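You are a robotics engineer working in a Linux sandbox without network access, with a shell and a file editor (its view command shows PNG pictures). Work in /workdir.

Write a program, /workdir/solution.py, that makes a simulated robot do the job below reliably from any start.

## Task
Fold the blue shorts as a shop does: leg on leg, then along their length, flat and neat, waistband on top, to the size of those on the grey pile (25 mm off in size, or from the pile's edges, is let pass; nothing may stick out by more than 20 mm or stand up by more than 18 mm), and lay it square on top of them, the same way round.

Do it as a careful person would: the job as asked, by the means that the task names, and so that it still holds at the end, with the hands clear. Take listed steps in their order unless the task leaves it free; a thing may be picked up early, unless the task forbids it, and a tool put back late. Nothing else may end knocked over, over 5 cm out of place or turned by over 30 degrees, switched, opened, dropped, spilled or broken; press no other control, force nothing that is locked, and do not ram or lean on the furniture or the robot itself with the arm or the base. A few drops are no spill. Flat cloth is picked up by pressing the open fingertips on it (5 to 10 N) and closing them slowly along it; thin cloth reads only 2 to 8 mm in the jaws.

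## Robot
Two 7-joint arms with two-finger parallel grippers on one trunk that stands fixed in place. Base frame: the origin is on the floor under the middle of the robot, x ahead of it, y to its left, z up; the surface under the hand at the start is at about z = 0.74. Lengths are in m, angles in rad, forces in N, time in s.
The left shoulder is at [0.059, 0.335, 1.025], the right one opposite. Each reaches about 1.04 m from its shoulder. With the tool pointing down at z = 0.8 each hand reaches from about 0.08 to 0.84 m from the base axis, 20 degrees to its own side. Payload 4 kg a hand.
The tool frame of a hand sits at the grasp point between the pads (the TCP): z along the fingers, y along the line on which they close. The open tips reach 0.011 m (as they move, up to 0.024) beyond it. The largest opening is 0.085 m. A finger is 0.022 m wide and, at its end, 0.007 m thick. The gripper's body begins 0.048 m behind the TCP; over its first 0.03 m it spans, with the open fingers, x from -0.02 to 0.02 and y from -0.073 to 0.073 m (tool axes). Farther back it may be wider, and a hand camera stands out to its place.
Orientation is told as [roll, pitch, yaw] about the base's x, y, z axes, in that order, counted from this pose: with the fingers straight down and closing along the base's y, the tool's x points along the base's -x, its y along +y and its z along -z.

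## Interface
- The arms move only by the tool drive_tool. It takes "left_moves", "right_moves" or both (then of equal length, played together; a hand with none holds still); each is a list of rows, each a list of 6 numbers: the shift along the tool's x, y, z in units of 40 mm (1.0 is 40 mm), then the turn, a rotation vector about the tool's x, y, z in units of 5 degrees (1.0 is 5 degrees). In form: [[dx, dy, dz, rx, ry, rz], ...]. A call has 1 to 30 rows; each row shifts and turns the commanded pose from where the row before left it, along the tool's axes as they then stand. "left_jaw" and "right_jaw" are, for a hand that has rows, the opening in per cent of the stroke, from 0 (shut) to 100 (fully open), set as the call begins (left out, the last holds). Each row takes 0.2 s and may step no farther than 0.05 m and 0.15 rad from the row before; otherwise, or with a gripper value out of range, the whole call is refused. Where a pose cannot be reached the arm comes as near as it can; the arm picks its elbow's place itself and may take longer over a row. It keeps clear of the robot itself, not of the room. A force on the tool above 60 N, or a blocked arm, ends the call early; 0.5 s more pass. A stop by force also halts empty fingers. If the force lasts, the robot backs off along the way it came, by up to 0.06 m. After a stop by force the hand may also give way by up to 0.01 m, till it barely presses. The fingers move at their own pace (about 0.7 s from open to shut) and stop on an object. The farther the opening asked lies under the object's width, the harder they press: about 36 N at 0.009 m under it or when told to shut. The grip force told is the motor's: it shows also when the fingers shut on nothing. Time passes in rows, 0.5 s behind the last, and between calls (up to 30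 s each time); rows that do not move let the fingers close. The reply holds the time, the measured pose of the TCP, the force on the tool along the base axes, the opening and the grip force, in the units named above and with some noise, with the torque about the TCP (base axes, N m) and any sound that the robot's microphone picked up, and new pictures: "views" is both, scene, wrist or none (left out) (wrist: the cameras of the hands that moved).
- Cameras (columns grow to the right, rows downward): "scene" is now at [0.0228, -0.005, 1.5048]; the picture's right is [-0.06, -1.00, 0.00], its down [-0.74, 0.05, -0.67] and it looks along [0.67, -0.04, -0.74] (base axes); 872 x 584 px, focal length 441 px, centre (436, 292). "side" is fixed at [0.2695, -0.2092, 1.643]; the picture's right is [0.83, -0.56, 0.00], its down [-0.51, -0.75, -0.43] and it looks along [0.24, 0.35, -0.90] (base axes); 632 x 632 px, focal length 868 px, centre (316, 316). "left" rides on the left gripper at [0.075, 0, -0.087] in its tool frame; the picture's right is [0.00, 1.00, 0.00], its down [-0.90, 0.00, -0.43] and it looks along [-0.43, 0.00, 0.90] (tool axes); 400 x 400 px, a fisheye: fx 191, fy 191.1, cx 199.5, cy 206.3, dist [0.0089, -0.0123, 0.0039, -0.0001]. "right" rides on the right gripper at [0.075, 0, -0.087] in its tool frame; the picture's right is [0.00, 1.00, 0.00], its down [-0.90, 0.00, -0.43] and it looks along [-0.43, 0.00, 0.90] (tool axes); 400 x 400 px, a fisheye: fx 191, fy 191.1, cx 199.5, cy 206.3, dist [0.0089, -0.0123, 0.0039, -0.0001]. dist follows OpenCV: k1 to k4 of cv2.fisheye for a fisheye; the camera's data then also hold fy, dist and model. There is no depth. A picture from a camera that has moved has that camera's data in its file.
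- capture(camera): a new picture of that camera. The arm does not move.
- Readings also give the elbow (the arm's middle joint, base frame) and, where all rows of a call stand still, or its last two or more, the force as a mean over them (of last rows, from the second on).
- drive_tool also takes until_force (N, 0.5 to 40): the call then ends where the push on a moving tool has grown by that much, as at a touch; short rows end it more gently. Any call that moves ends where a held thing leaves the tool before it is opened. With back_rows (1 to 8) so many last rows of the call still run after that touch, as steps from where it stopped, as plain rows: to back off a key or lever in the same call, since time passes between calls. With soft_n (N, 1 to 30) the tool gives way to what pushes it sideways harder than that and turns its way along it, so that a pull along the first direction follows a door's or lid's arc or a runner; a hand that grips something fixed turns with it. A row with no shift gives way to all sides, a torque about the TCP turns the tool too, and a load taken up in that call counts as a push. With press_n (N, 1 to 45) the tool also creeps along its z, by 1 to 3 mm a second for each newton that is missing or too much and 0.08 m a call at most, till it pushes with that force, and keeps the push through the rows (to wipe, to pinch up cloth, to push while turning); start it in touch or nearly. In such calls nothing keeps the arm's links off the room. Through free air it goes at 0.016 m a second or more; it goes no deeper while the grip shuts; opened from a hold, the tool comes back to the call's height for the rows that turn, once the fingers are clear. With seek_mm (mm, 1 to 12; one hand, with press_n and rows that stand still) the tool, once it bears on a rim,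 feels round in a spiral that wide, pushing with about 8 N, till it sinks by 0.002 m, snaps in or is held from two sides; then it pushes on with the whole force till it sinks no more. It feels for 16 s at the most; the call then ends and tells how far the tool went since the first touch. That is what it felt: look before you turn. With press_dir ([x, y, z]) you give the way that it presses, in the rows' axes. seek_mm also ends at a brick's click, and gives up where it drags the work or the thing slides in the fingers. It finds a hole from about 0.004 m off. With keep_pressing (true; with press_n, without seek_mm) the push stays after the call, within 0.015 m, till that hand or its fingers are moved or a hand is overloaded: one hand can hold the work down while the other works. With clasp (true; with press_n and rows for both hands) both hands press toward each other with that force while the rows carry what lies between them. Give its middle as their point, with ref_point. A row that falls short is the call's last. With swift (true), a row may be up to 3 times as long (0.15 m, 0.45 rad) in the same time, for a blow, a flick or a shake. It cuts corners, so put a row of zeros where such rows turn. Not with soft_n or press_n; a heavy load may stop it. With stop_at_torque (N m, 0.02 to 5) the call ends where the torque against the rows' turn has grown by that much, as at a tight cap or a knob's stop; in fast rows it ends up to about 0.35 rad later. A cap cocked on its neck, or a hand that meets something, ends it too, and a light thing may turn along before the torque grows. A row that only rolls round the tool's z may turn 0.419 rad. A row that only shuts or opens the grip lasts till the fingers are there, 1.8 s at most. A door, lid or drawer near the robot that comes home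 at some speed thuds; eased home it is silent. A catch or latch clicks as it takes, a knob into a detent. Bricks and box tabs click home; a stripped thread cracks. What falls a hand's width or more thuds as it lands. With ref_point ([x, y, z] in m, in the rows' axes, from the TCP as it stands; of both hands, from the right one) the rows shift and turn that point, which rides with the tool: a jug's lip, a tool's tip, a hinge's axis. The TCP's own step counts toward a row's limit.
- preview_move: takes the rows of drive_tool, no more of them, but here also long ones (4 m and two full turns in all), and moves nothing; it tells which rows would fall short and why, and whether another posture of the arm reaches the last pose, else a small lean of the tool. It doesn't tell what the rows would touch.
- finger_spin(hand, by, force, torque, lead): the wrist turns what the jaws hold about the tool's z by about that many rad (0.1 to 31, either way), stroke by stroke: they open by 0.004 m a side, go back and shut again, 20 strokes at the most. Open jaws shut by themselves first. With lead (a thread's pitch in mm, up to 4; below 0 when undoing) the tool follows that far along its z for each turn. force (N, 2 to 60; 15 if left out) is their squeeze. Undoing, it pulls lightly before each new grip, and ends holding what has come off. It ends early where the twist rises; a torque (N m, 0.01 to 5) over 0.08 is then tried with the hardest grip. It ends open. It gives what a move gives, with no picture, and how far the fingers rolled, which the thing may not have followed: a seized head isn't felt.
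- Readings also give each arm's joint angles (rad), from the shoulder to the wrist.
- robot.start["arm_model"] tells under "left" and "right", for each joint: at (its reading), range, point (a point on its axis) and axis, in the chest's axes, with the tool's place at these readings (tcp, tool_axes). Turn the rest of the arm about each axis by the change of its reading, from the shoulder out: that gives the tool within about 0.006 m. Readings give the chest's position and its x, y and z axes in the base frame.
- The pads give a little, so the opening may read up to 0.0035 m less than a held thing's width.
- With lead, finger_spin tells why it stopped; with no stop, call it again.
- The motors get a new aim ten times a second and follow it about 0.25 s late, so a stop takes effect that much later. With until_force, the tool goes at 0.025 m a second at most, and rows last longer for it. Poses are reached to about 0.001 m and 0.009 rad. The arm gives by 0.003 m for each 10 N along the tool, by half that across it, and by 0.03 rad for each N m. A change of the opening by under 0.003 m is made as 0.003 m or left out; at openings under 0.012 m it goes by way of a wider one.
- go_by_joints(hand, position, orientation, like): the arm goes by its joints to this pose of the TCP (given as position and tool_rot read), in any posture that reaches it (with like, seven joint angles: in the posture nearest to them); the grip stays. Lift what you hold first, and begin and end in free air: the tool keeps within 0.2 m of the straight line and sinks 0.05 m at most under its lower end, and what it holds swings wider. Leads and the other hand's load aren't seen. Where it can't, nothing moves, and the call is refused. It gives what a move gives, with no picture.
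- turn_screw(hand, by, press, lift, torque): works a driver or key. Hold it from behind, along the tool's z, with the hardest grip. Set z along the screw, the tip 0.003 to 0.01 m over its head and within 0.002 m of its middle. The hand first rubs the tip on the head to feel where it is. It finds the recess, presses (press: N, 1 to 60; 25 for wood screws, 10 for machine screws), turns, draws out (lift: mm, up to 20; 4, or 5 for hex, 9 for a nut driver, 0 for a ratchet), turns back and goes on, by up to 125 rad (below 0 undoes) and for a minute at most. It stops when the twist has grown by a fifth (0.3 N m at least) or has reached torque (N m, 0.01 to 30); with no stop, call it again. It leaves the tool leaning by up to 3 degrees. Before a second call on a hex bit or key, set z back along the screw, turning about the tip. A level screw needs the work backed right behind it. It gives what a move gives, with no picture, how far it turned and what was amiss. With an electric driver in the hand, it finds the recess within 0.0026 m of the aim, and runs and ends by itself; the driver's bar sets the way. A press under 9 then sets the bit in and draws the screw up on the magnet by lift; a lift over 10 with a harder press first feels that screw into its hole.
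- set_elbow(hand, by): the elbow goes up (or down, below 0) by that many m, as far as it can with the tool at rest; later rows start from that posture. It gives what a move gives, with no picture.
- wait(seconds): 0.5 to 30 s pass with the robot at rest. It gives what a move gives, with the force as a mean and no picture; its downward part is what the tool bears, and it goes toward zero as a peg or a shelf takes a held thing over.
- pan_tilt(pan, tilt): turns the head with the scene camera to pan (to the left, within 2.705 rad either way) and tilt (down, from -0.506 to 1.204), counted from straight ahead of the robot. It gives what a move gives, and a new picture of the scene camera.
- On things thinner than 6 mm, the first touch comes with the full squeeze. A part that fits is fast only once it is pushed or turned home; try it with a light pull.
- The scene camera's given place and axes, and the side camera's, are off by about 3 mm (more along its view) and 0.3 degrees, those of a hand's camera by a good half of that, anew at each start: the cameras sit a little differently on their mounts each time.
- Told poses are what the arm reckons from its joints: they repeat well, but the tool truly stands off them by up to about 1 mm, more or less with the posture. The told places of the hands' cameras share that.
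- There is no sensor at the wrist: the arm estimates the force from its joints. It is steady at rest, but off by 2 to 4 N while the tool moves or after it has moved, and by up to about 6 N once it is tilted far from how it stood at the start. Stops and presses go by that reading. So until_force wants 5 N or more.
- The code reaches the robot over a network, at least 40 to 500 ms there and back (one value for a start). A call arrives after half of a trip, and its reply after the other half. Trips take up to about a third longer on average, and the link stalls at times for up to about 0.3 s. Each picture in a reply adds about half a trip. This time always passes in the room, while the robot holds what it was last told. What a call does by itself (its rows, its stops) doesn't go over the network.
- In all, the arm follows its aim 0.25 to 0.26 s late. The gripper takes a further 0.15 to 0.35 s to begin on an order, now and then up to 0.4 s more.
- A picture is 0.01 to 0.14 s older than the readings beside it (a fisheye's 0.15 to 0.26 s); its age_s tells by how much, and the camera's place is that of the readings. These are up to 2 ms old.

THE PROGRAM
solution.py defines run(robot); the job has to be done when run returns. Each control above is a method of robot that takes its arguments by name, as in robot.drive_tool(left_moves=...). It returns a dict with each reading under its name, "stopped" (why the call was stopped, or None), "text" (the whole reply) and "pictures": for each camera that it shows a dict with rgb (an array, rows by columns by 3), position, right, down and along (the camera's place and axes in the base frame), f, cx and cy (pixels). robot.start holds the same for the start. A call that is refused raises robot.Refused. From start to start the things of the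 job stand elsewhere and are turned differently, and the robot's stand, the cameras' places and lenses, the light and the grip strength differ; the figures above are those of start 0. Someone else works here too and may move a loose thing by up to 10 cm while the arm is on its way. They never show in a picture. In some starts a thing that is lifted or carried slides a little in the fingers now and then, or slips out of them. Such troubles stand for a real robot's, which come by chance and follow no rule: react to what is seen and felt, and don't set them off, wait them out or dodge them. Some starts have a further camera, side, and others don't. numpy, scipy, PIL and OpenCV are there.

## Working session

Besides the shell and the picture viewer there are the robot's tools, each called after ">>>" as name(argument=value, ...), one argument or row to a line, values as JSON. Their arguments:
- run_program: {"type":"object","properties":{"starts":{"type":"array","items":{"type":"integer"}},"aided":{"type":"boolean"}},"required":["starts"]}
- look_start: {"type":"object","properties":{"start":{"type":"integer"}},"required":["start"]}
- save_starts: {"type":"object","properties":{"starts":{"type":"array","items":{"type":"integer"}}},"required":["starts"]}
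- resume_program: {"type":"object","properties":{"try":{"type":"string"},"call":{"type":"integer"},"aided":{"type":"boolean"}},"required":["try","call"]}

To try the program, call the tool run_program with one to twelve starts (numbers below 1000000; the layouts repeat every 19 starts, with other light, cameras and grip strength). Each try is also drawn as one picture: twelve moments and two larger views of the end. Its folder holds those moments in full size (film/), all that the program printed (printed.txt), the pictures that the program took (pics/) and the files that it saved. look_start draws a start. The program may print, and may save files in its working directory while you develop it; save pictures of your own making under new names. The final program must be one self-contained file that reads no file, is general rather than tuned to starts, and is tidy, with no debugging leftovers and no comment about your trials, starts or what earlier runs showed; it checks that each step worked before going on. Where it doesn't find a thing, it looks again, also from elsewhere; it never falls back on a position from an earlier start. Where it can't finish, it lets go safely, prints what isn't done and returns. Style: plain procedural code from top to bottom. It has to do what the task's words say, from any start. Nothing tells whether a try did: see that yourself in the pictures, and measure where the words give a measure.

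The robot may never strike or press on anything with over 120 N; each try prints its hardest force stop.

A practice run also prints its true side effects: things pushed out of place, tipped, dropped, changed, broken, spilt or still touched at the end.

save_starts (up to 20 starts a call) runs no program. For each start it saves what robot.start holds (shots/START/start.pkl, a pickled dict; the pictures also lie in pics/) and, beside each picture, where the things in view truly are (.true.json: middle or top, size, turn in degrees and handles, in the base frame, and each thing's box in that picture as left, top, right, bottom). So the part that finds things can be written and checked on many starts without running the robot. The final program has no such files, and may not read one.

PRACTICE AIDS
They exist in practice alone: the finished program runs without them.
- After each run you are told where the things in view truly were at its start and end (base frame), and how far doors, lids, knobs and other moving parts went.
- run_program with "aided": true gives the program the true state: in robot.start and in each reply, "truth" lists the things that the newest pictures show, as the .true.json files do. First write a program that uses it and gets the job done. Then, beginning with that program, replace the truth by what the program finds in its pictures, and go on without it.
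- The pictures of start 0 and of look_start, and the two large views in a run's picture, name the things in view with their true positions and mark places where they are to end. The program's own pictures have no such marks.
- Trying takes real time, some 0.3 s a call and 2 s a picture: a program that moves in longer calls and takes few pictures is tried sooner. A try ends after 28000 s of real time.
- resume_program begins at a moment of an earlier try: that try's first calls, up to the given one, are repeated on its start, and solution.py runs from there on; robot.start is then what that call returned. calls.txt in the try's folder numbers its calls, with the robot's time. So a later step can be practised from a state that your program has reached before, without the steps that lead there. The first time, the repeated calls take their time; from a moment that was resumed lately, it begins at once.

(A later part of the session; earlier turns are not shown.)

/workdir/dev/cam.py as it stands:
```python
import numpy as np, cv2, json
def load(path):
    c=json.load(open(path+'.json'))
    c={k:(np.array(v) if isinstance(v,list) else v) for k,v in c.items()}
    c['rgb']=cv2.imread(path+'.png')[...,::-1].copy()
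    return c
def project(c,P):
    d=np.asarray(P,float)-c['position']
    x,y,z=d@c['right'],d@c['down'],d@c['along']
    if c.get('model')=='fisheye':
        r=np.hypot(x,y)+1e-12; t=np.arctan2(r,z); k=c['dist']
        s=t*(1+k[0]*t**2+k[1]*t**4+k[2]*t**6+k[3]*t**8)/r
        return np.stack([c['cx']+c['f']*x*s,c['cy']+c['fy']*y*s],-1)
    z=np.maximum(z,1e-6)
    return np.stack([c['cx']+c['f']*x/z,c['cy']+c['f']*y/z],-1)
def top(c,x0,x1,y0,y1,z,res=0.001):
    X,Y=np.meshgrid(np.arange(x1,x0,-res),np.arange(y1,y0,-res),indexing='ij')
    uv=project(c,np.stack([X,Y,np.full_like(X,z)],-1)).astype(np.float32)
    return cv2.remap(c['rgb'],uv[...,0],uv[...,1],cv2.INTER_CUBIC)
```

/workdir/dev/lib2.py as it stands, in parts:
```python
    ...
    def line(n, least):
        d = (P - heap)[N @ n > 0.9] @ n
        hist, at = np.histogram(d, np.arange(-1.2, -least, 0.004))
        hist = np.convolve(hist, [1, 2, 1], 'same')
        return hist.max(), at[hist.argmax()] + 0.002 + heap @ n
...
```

View /workdir/dev/v.png

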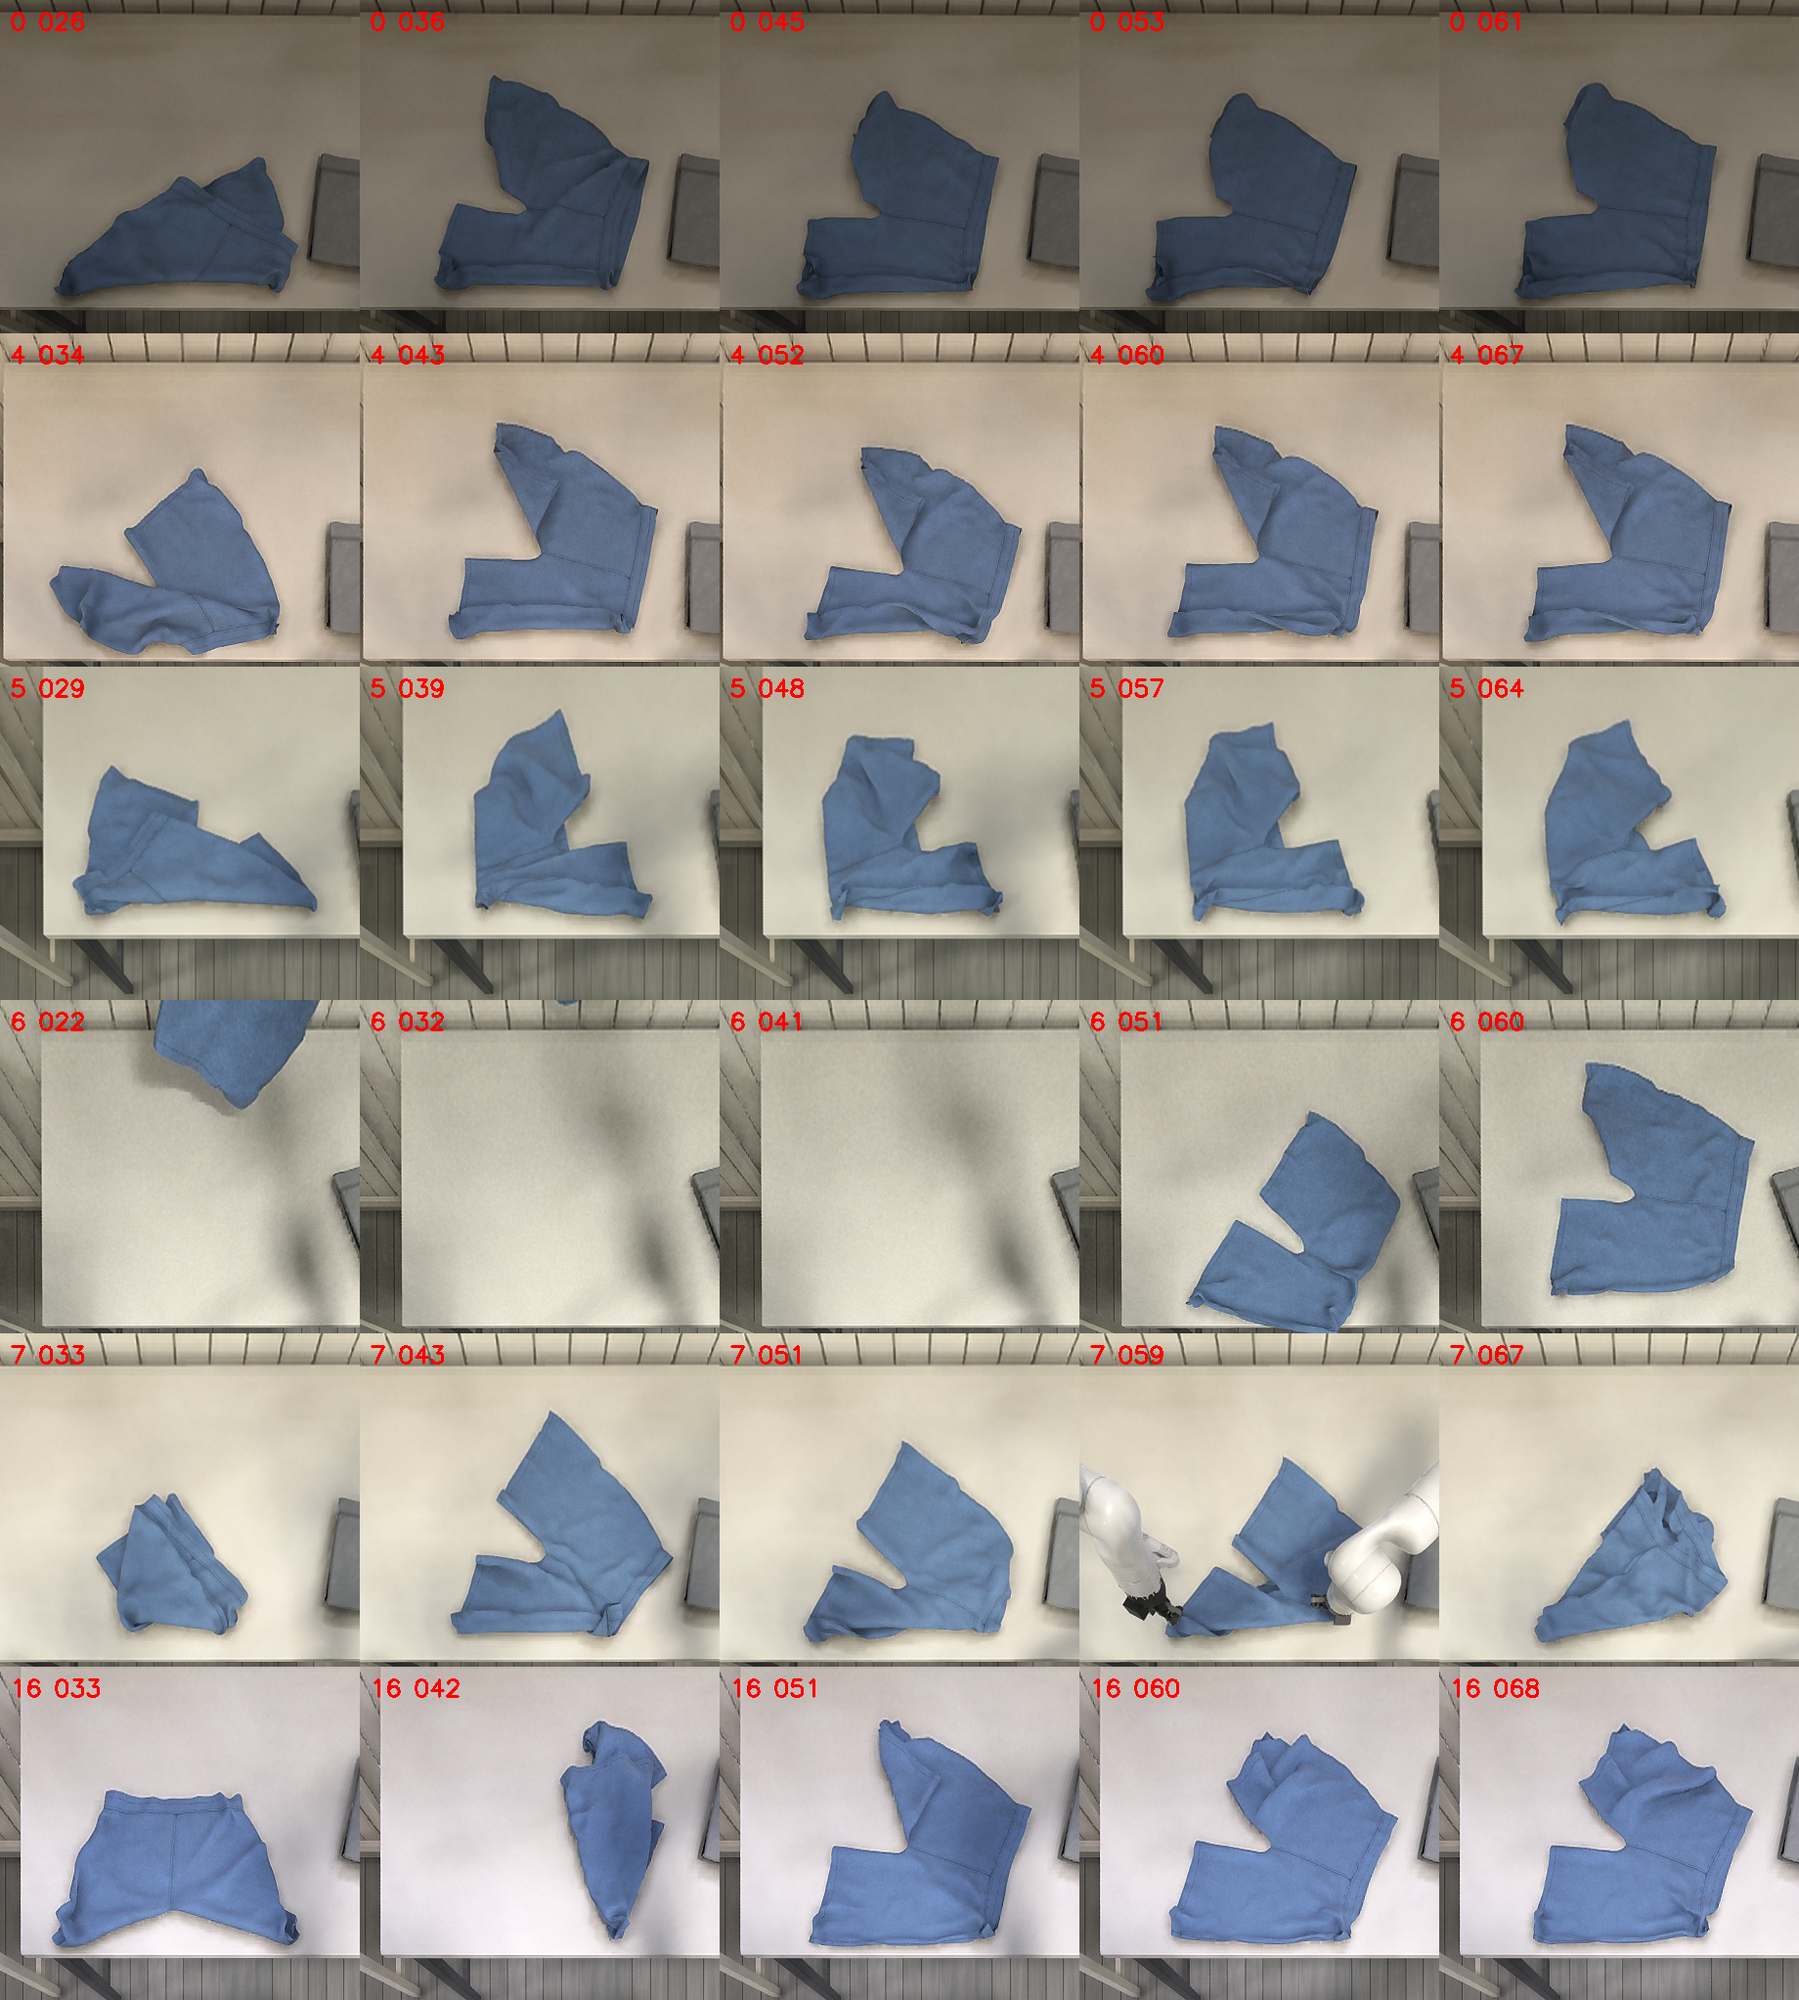

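```bash
cd /workdir; cat > solution.py <<'EOF'
import time, os
def run(robot):
    t = time.time()
    for i in range(3):
        robot.drive_tool(left_moves=[[0,0,0,0,0,0]]*5)
    print(round(t % 10000, 1), round(time.time() % 10000, 1), os.getcwd(), os.listdir('.'), os.cpu_count())
EOF
```

```text
(no output)
```

>>> resume_program(
  try="005_start6",
  call=3,
  aided=true,
)

```text
start 6: the program ran to its end; ended at 17 s after 3 calls; force stops 0; side effects: sleep shorts is still touched; picture: runs/006_start6/film.png
truly, at the start (base frame, m): blue shorts middle [0.411, -0.197, 0.769], its own corners (two of the hem, then the upper outer ends) [[0.36, -0.117, 0.748], [0.316, -0.226, 0.741], [0.476, -0.239, 0.742], [0.412, -0.098, 0.745]], the middle of its top edge [0.51, -0.139, 0.742], 20% lying open; folded grey shorts middle [0.504, -0.535, 0.764], turned -70.0 degrees; folded grey shorts middle [0.496, -0.536, 0.748], turned -73.0 degrees
truly, at the end (base frame, m): blue shorts middle [0.411, -0.197, 0.768], its own corners (two of the hem, then the upper outer ends) [[0.36, -0.117, 0.748], [0.316, -0.226, 0.741], [0.476, -0.239, 0.742], [0.412, -0.098, 0.745]], the middle of its top edge [0.51, -0.139, 0.742], 20% lying open; folded grey shorts middle [0.504, -0.535, 0.764], turned -70.0 degrees; folded grey shorts middle [0.496, -0.536, 0.748], turned -73.0 degrees
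922.2 964.4 /workdir/runs/006_start6 ['.link', 'solution.py', 'printed.txt'] 2
```

>>> resume_program(
  try="005_start6",
  call=3,
  aided=true,
)

```text
start 6: the program ran to its end; ended at 17 s after 3 calls; force stops 0; side effects: sleep shorts is still touched; picture: runs/007_start6/film.png
truly, at the start (base frame, m): blue shorts middle [0.411, -0.197, 0.769], its own corners (two of the hem, then the upper outer ends) [[0.36, -0.117, 0.748], [0.316, -0.226, 0.741], [0.476, -0.239, 0.742], [0.412, -0.098, 0.745]], the middle of its top edge [0.51, -0.139, 0.742], 20% lying open; folded grey shorts middle [0.504, -0.535, 0.764], turned -70.0 degrees; folded grey shorts middle [0.496, -0.536, 0.748], turned -73.0 degrees
truly, at the end (base frame, m): blue shorts middle [0.411, -0.197, 0.768], its own corners (two of the hem, then the upper outer ends) [[0.36, -0.117, 0.748], [0.316, -0.226, 0.741], [0.476, -0.239, 0.742], [0.412, -0.098, 0.745]], the middle of its top edge [0.51, -0.139, 0.742], 20% lying open; folded grey shorts middle [0.504, -0.535, 0.764], turned -70.0 degrees; folded grey shorts middle [0.496, -0.536, 0.748], turned -73.0 degrees
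1049.9 1085.6 /workdir/runs/007_start6 ['.link', 'solution.py', 'printed.txt'] 2
```

```bash
cd /workdir; ls runs/005_start6/film runs/005_start6/pics | head -70; grep -E "cycle|TRUTH" runs/005_start6/log.txt | sed -E 's/.own_corners.: //' | cut -c1-250 | tail -12
```

```text
runs/005_start6/film:
00_0s.png
01_13s.png
02_22s.png
03_44s.png
04_57s.png
05_72s.png
06_83s.png
07_104s.png
08_118s.png
09_136s.png
10_154s.png
11_166s.png

runs/005_start6/pics:
000_left.json
000_left.png
000_right.json
000_right.png
000_scene.json
000_scene.png
000_side.json
000_side.png
003_scene.json
003_scene.png
009_scene.json
009_scene.png
010_left.json
010_left.png
010_right.json
010_right.png
015_scene.json
015_scene.png
016_left.json
016_left.png
016_right.json
016_right.png
022_scene.json
022_scene.png
026_scene.json
026_scene.png
032_scene.json
032_scene.png
036_scene.json
036_scene.png
041_scene.json
041_scene.png
045_scene.json
045_scene.png
051_scene.json
051_scene.png
056_scene.json
056_scene.png
060_scene.json
060_scene.png
[19| 65.9| 723]    TRUTH {'centre': [0.4, -0.027, 0.747], 'top_z': 0.781, [[0.637, -0.118, 0.763], [0.317, 0.251, 0.742], [0.562, -0.07, 0.775], [0.281, -0.288, 0.742]], 'lies_open': 0.55, 'neck': [0.428, -0.197, 0.751]}
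[19| 65.9| 723] cycle 0 False [[0.637, -0.118], [0.281, -0.288]] 0.42
[23| 83.2| 877]    TRUTH {'centre': [0.914, -0.051, 1.184], 'top_z': 1.42, [[0.929, 0.208, 1.403], [0.955, -0.012, 0.815], [0.879, -0.022, 1.144], [0.935, -0.206, 1.402]], 'lies_open': 0.11, 'neck': [0.911, -0.109, 1.304]}
[26| 94.3| 994]    TRUTH {'centre': [0.436, -0.069, 0.75], 'top_z': 0.804, [[0.317, 0.211, 0.746], [0.791, -0.05, 0.757], [0.487, -0.07, 0.741], [0.336, -0.197, 0.765]], 'lies_open': 0.57, 'neck': [0.311, -0.109, 0.742]}
[26| 94.3| 994] cycle 1 False [[0.317, 0.211], [0.336, -0.197]] 0.42
[30|109.8|1133]    TRUTH {'centre': [0.932, -0.114, 1.292], 'top_z': 1.42, [[0.911, 0.201, 1.395], [0.964, -0.162, 0.985], [0.952, -0.185, 1.225], [0.919, -0.209, 1.375]], 'lies_open': 0.17, 'neck': [0.949, -0.14, 1.348]}
[33|120.9|1226]    TRUTH {'centre': [0.401, -0.093, 0.747], 'top_z': 0.783, [[0.275, 0.217, 0.76], [0.747, -0.089, 0.754], [0.496, -0.181, 0.741], [0.155, -0.133, 0.746]], 'lies_open': 0.64, 'neck': [0.313, -0.141, 0.742]}
[33|120.9|1226] cycle 2 False [[0.275, 0.217], [0.155, -0.133]] 0.42
[38|135.9|1341]    TRUTH {'centre': [0.399, -0.091, 0.747], 'top_z': 0.782, [[0.267, 0.23, 0.756], [0.747, -0.089, 0.754], [0.496, -0.181, 0.741], [0.154, -0.133, 0.746]], 'lies_open': 0.68, 'neck': [0.312, -0.141, 0.742]}
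[38|135.9|1341] cycle 3 False [[0.267, 0.23], [0.154, -0.133]] 0.42
[42|153.7|1486]    TRUTH {'centre': [0.926, -0.047, 1.177], 'top_z': 1.424, [[0.901, 0.202, 1.388], [0.975, 0.058, 0.832], [0.869, -0.25, 1.047], [0.915, -0.202, 1.366]], 'lies_open': 0.12, 'neck': [0.906, -0.244, 1.226]}
[45|165.5|1566]    TRUTH {'centre': [0.542, -0.047, 0.746], 'top_z': 0.774, [[0.286, 0.213, 0.76], [0.868, 0.121, 0.754], [0.673, -0.3, 0.755], [0.353, -0.203, 0.741]], 'lies_open': 0.84, 'neck': [0.496, -0.269, 0.743]}
```

View /workdir/runs/005_start6/film.png

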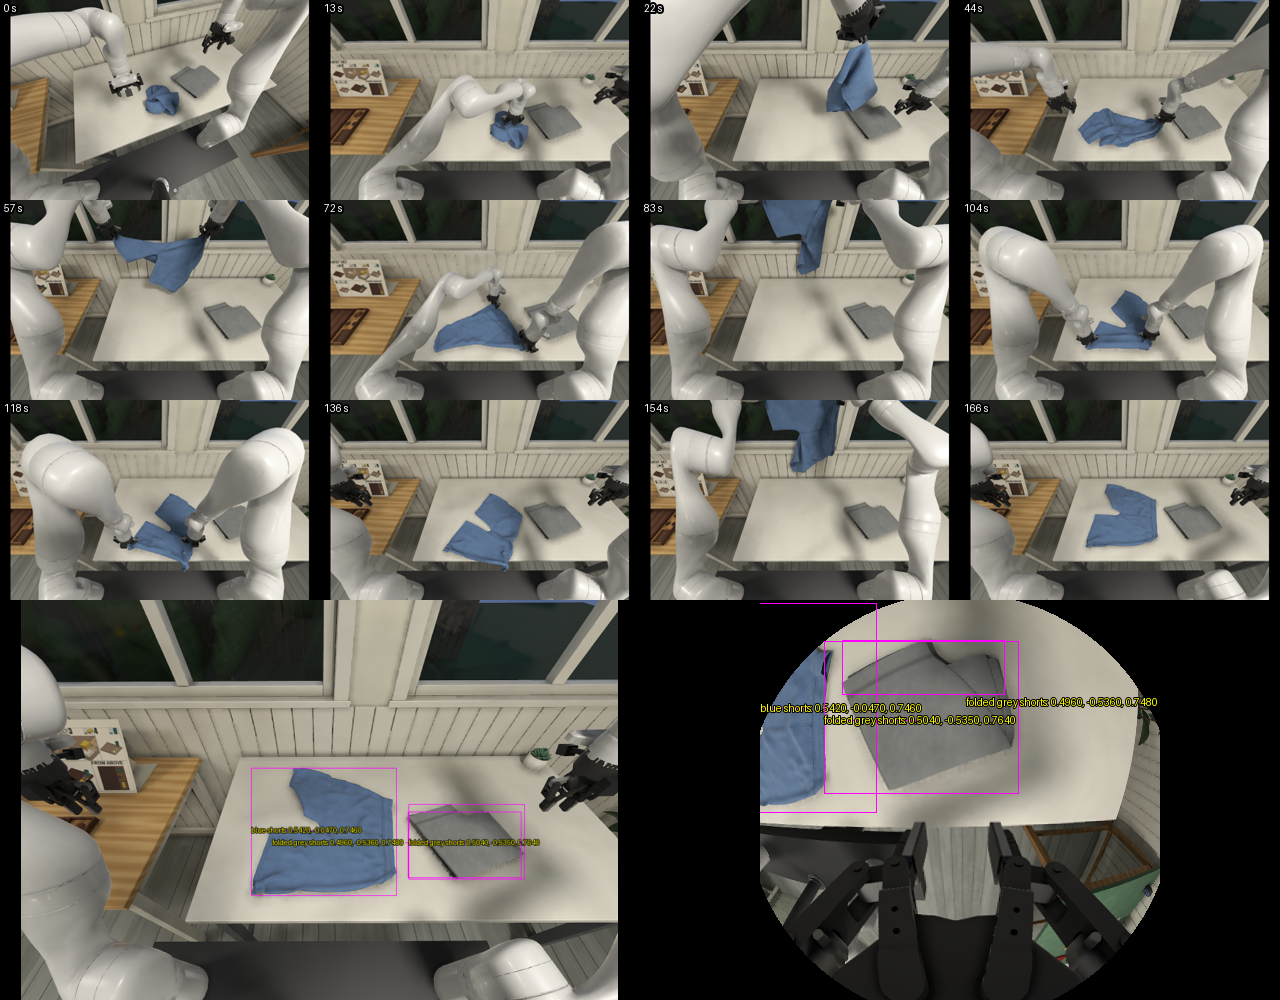

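```bash
cd /workdir; ls shots/0 shots/0/pics; python3 - <<'EOF'
import json,glob,numpy as np
near={0:.26,1:.26,2:.46,3:.26,4:.21,5:.36,6:.21,7:.21,8:.31,9:.31,10:.46,11:.37,12:.37,13:.31,14:.41,15:.31,16:.31,17:.21,18:.36}
for s in range(19):
    T=[]
    for f in glob.glob(f'shots/{s}/pics/*.true.json'):
        t=json.load(open(f)); T+= t if isinstance(t,list) else t.get('things',t.get('truth',[]))
    g=[o for o in T if 'grey' in o['name']]; b=[o for o in T if 'blue' in o['name']]
    if s==0: print(g[0])
    if not g: print(s,'no pile'); continue
    g=max(g,key=lambda o:o['centre'][2]); c=np.array(g['centre'][:2]); a=np.radians(g.get('yaw_deg',g.get('turn_deg',g.get('yaw',0))))
    e1=np.array([np.cos(a),np.sin(a)]); e2=np.array([-e1[1],e1[0]])
    L=np.array([.059,.335]); R=np.array([.059,-.335])
    print(s,near[s],c.round(2),round(np.degrees(a)),'heap',np.round(b[0]['centre'][:2],2),'L spine',np.linalg.norm(c-0.11*e1-0.12*e2-L).round(2),'L far',np.linalg.norm(c-0.11*e1+0.10*e2-L).round(2),'R spine',np.linalg.norm(c+0.08*e1-0.12*e2-R).round(2),'R far',np.linalg.norm(c+0.08*e1+0.12*e2-R).round(2))
EOF
```

```text
shots/0:
pics
start.pkl

shots/0/pics:
000_left.json
000_left.png
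000_left.true.json
000_right.json
000_right.png
000_right.true.json
000_scene.json
000_scene.png
000_scene.true.json
000_side.json
000_side.png
000_side.true.json
{'name': 'folded grey shorts', 'centre': [0.49, -0.463, 0.764], 'size': [0.317, 0.278, 0.016], 'yaw': -97.0, 'tilt': 0, 'foot_top_z': [0.756, 0.772]}
0 0.26 [ 0.49 -0.46] -97 heap [ 0.49 -0.05] L spine 0.75 L far 0.89 R spine 0.36 R far 0.58
1 0.26 [ 0.6  -0.55] -71 heap [ 0.49 -0.05] L spine 0.91 L far 0.96 R spine 0.56 R far 0.73
2 no pile
3 no pile
4 0.21 [ 0.41 -0.48] -91 heap [ 0.48 -0.08] L spine 0.74 L far 0.84 R spine 0.32 R far 0.52
5 0.36 [ 0.6  -0.55] -82 heap [ 0.64 -0.23] L spine 0.89 L far 0.99 R spine 0.53 R far 0.72
6 0.21 [ 0.5  -0.54] -70 heap [ 0.41 -0.2 ] L spine 0.86 L far 0.89 R spine 0.48 R far 0.63
7 0.21 [ 0.46 -0.5 ] -98 heap [ 0.51 -0.07] L spine 0.77 L far 0.9 R spine 0.35 R far 0.57
8 no pile
9 0.31 [ 0.59 -0.18] -79 heap [0.57 0.18] L spine 0.58 L far 0.72 R spine 0.43 R far 0.67
10 no pile
11 no pile
12 no pile
13 0.31 [ 0.64 -0.1 ] -84 heap [0.59 0.29] L spine 0.56 L far 0.74 R spine 0.5 R far 0.73
14 0.41 [ 0.69 -0.47] -66 heap [ 0.61 -0.14] L spine 0.89 L far 0.95 R spine 0.61 R far 0.79
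15 0.31 [ 0.65 -0.5 ] -66 heap [ 0.52 -0.  ] L spine 0.89 L far 0.94 R spine 0.59 R far 0.75
16 0.31 [ 0.65 -0.54] -101 heap [ 0.61 -0.16] L spine 0.89 L far 1.06 R spine 0.52 R far 0.76
17 0.21 [ 0.48 -0.11] -112 heap [0.49 0.3 ] L spine 0.45 L far 0.67 R spine 0.34 R far 0.51
18 0.36 [ 0.62 -0.44] -90 heap [ 0.56 -0.09] L spine 0.8 L far 0.94 R spine 0.48 R far 0.7
```

```bash
cd /workdir; python3 - <<'EOF'
import sys; sys.path.insert(0,'dev')
from cam import *
ims=[]
for f in ['005_start16/pics/060_scene','005_start6/pics/060_scene','005_start4/pics/043_scene','005_start7/pics/043_scene','005_start16/pics/033_scene','005_start18/pics/067_scene']:
    try: c=load('runs/'+f)
    except Exception as e: print(e); continue
    im=c['rgb'].astype(np.float32)
    m=(im[...,2]-im[...,0])/(im[...,2]+im[...,0]+12)>0.15
    m=cv2.morphologyEx(m.astype(np.uint8),cv2.MORPH_OPEN,np.ones((7,7),np.uint8))
    ys,xs=np.nonzero(m); cy,cx=int(ys.mean()),int(xs.mean())
    cr=im[max(0,cy-110):cy+130,cx-150:cx+150]
    g=np.median(im[m>0][:,2])
    cr=np.clip((cr/g-0.3)*230,0,255).astype(np.uint8)
    ims.append(cv2.resize(cr[...,::-1],(840,672),interpolation=cv2.INTER_CUBIC))
while len(ims)%2: ims.append(ims[0]*0)
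cv2.imwrite('dev/v.png',np.vstack([np.hstack(ims[i:i+2]) for i in range(0,len(ims),2)]))
EOF
```

```text
[Errno 2] No such file or directory: 'runs/005_start18/pics/067_scene.json'
```

View /workdir/dev/v.png

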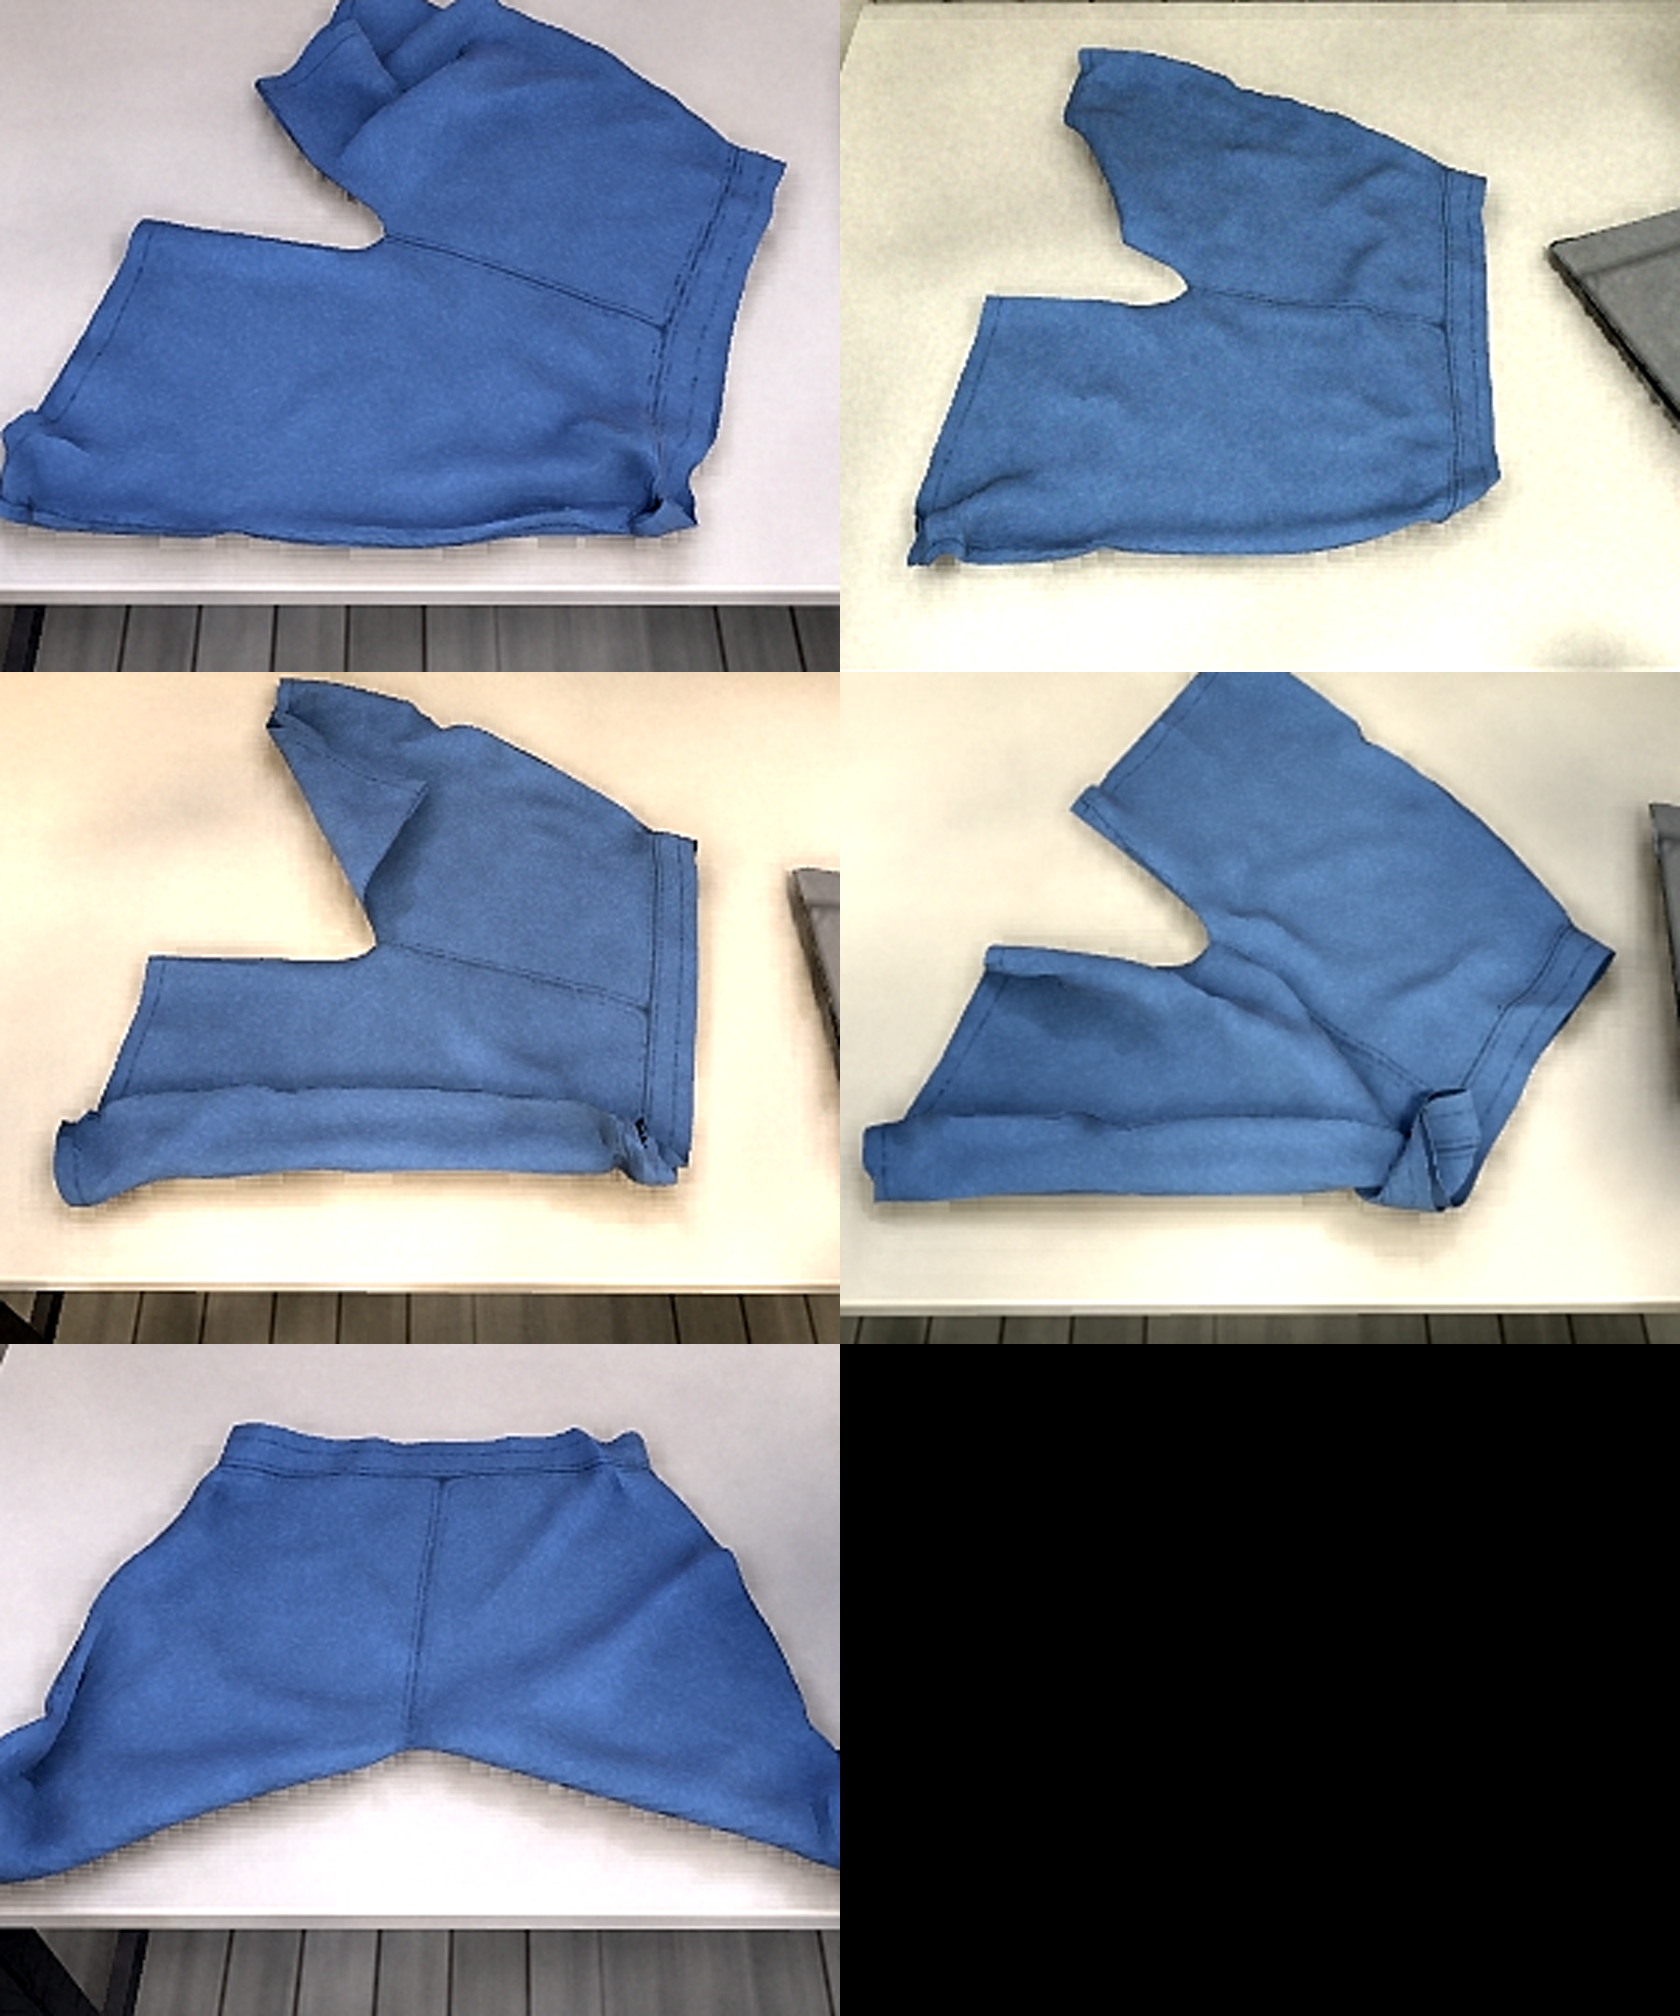

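```bash
cd /workdir; python3 - <<'EOF'
import sys; sys.path.insert(0,'dev')
from cam import *
ims=[]
for f,(x0,y0) in [('005_start16/pics/060_scene',(0.28,-0.35)),('005_start7/pics/043_scene',(0.26,-0.35)),('005_start16/pics/033_scene',(0.25,-0.35)),('005_start6/pics/060_scene',(0.22,-0.4))]:
    c=load('runs/'+f)
    im=top(c,x0,x0+0.7,y0,y0+0.75,0.743,0.0008)[...,::-1].astype(np.float32)
    im=np.clip((im/np.median(im[300:500,300:500,0])-0.3)*230,0,255).astype(np.uint8).copy()
    for x in np.arange(np.ceil(x0*10)/10,x0+0.7,0.1):
        r=int((x0+0.7-x)/0.0008); cv2.line(im,(0,r),(2000,r),(0,0,255),1); cv2.putText(im,'%.1f'%x,(2,r-3),0,0.5,(0,0,255),1)
    for y in np.arange(np.ceil(y0*10)/10,y0+0.75,0.1):
        r=int((y0+0.75-y)/0.0008); cv2.line(im,(r,0),(r,2000),(0,0,255),1); cv2.putText(im,'%.1f'%y,(r+2,14),0,0.5,(0,0,255),1)
    ims.append(im[:875,:937])
cv2.imwrite('dev/v.png',np.vstack([np.hstack(ims[i:i+2]) for i in range(0,len(ims),2)]))
EOF
```

```text
(no output)
```

View /workdir/dev/v.png

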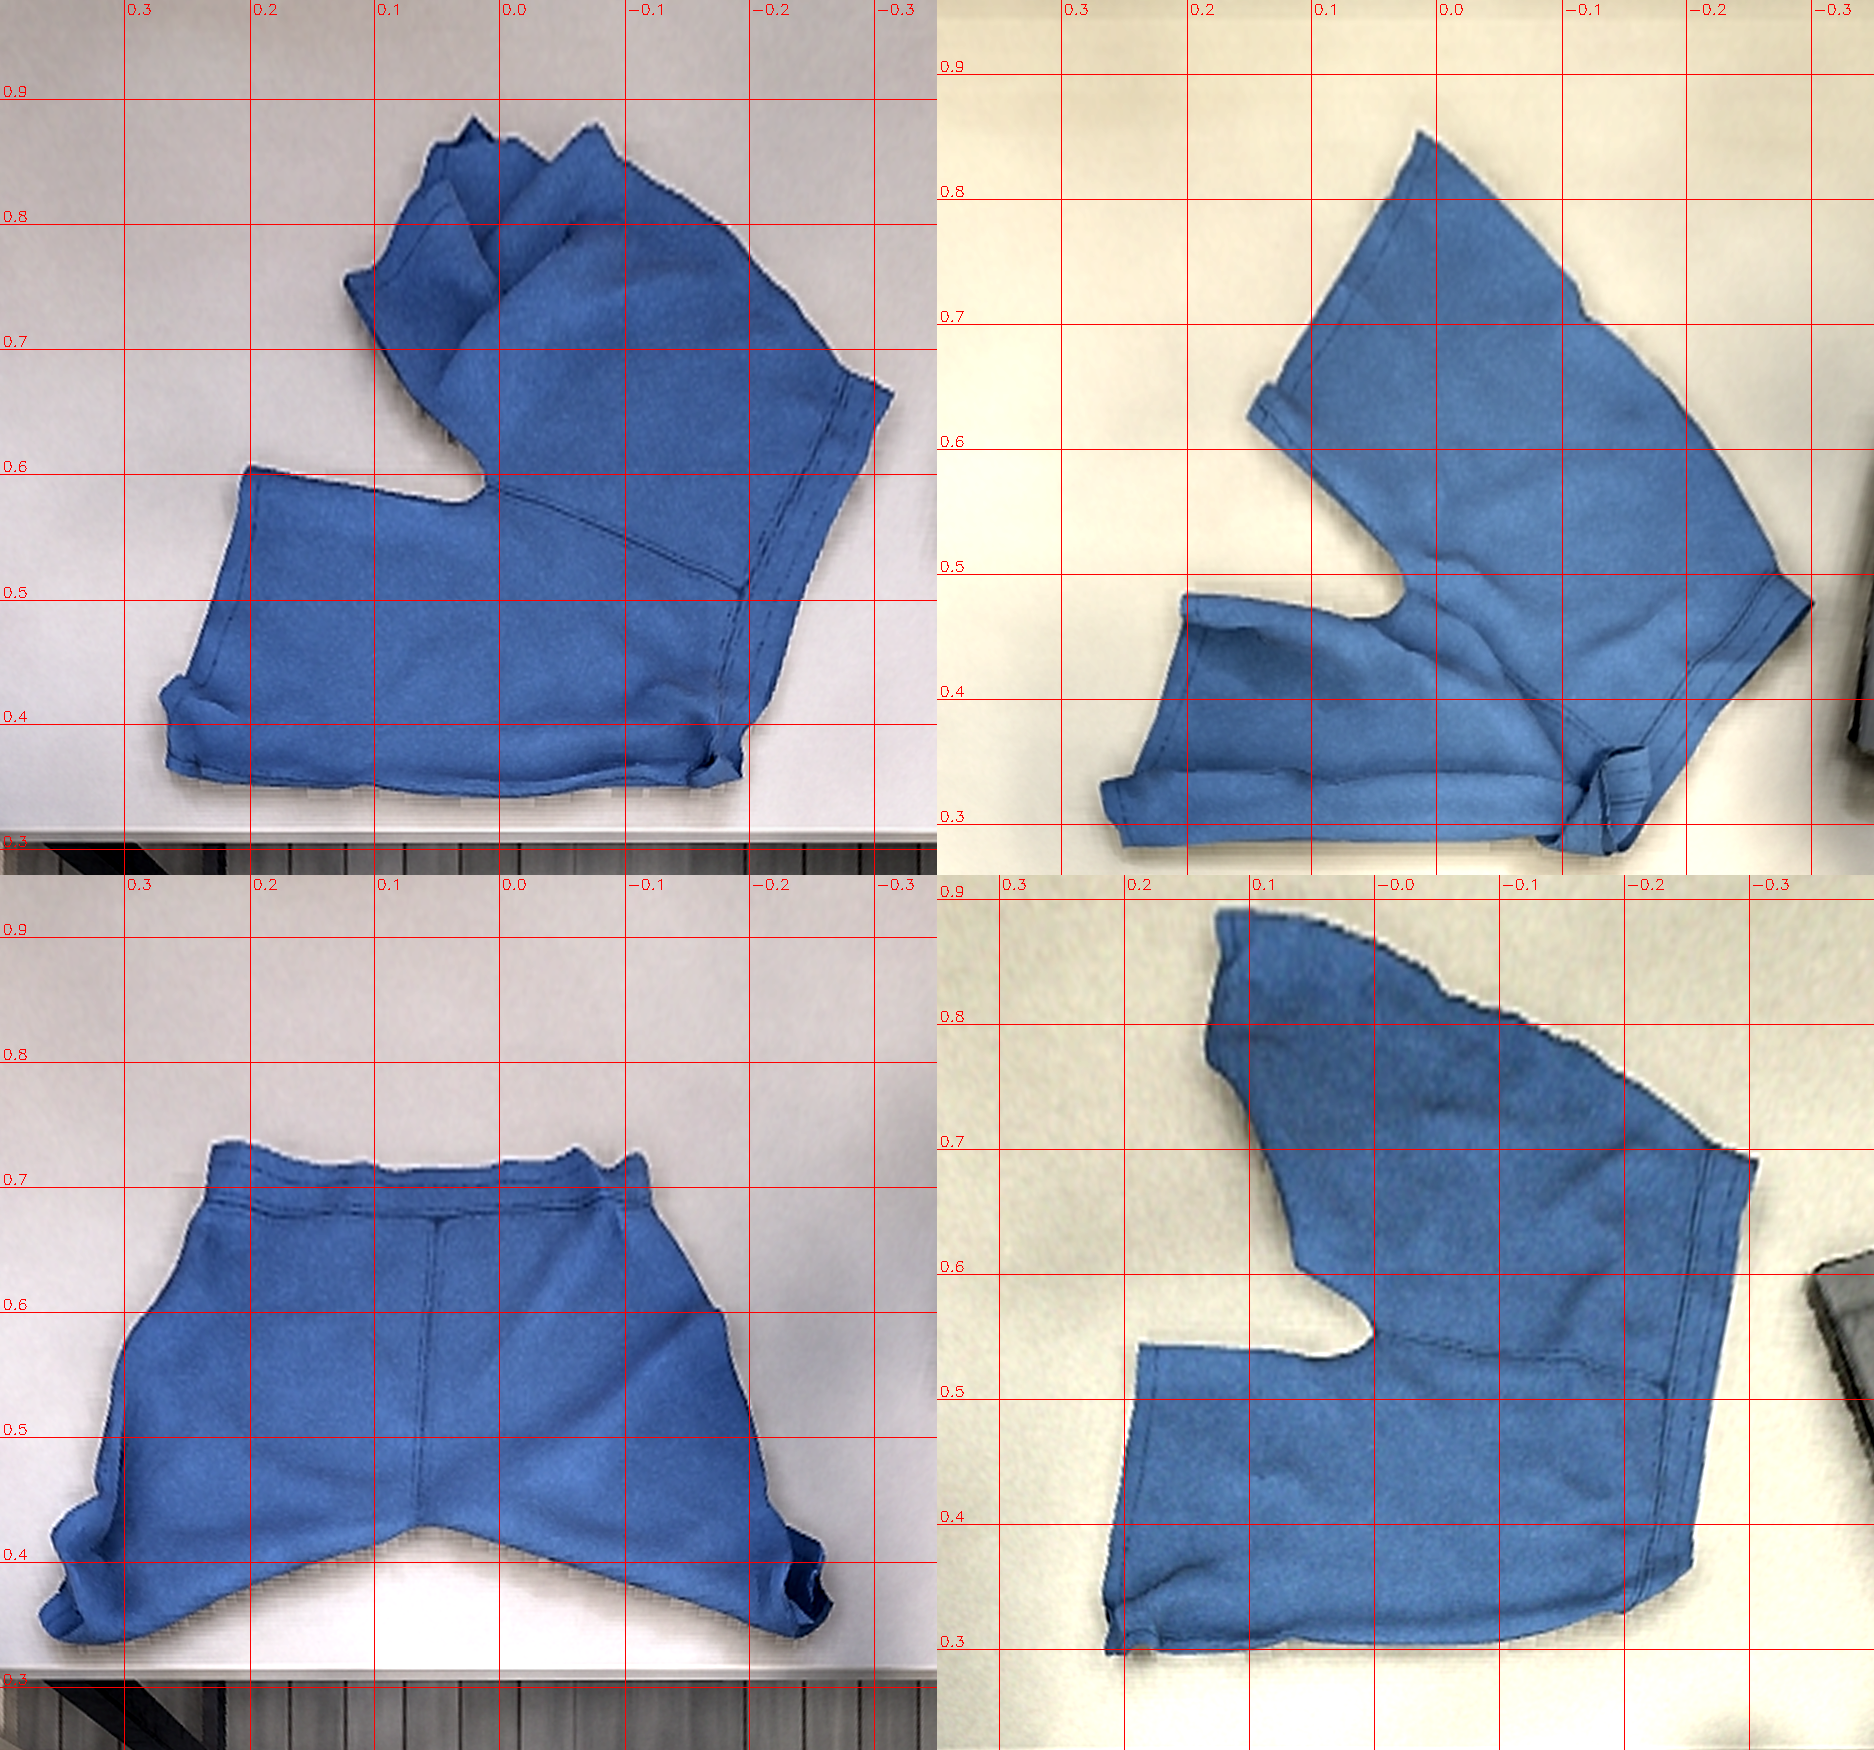

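```bash
cd /workdir; python3 - <<'EOF'
import sys,glob,json,os; sys.path.insert(0,'dev')
from cam import *
ims=[]
for s in range(19):
  for cam in ('right','side'):
    f=f'shots/{s}/pics/000_{cam}'
    if not os.path.exists(f+'.true.json'): continue
    t=json.load(open(f+'.true.json')); T= t if isinstance(t,list) else t.get('things',t.get('truth',[]))
    g=[o for o in T if 'grey' in o['name']]
    if not g: continue
    g=max(g,key=lambda o:o['centre'][2]); c=load(f)
    ctr=np.array(g['centre'][:2]); a=np.radians(g['yaw']); e1=np.array([np.cos(a),np.sin(a)]); e2=np.array([-e1[1],e1[0]])
    u,v=np.meshgrid(np.arange(-0.22,0.22,0.0007),np.arange(0.2,-0.2,-0.0007))
    P=ctr+u[...,None]*e1+v[...,None]*e2
    uv=project(c,np.concatenate([P,np.full(u.shape+(1,),0.770)],-1)).astype(np.float32)
    H,Wd=c['rgb'].shape[:2]
    inside=((uv[...,0]>0)&(uv[...,0]<Wd)&(uv[...,1]>0)&(uv[...,1]<H)).mean()
    if inside<0.9: continue
    im=cv2.remap(c['rgb'],uv[...,0],uv[...,1],cv2.INTER_CUBIC)[...,::-1].copy()
    px=lambda a,b:(int((a+0.22)/0.0007),int((0.2-b)/0.0007))
    cv2.rectangle(im,px(-0.1585,0.139),px(0.1585,-0.139),(0,0,255),1)
    rel=c['position']-[*ctr,0.77]
    cv2.putText(im,f'{s} {cam} %.2f %.2f %.2f'%(rel[:2]@e1,rel[:2]@e2,rel[2]),(5,20),0,0.7,(0,0,255),2)
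    ims.append((np.linalg.norm(rel[:2])/rel[2],im))
    print(s,cam,g['size'],[ (o['centre'],o['yaw']) for o in T if 'grey' in o['name']])
ims=[i for _,i in sorted(ims,key=lambda t:t[0])][:9]
while len(ims)%3: ims.append(ims[0]*0)
cv2.imwrite('dev/v.png',np.vstack([np.hstack(ims[i:i+3]) for i in range(0,len(ims),3)]))
EOF
```

```text
0 right [0.317, 0.278, 0.016] [([0.49, -0.463, 0.764], -97.0), ([0.483, -0.467, 0.748], -100.0)]
1 right [0.317, 0.278, 0.016] [([0.601, -0.548, 0.764], -71.0), ([0.593, -0.55, 0.748], -73.0)]
4 right [0.317, 0.278, 0.016] [([0.409, -0.483, 0.764], -91.0), ([0.401, -0.494, 0.748], -94.0)]
5 right [0.317, 0.278, 0.016] [([0.597, -0.554, 0.764], -82.0), ([0.593, -0.562, 0.748], -84.0)]
6 right [0.317, 0.278, 0.016] [([0.504, -0.535, 0.764], -70.0), ([0.496, -0.536, 0.748], -73.0)]
6 side [0.317, 0.278, 0.016] [([0.504, -0.535, 0.764], -70.0), ([0.496, -0.536, 0.748], -73.0)]
7 right [0.317, 0.278, 0.016] [([0.455, -0.498, 0.764], -98.0), ([0.448, -0.501, 0.748], -101.0)]
9 right [0.317, 0.278, 0.016] [([0.588, -0.185, 0.764], -79.0), ([0.585, -0.191, 0.748], -82.0)]
13 right [0.317, 0.278, 0.016] [([0.643, -0.095, 0.764], -84.0), ([0.638, -0.106, 0.748], -87.0)]
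14 right [0.317, 0.278, 0.016] [([0.689, -0.47, 0.764], -66.0), ([0.677, -0.468, 0.748], -68.0)]
15 right [0.317, 0.278, 0.016] [([0.646, -0.5, 0.764], -66.0), ([0.635, -0.498, 0.748], -68.0)]
16 right [0.317, 0.278, 0.016] [([0.646, -0.542, 0.764], -101.0), ([0.641, -0.544, 0.748], -104.0)]
17 right [0.317, 0.278, 0.016] [([0.475, -0.107, 0.764], -112.0), ([0.477, -0.103, 0.748], -115.0)]
18 right [0.317, 0.278, 0.016] [([0.618, -0.442, 0.764], -90.0), ([0.61, -0.455, 0.748], -93.0)]
```

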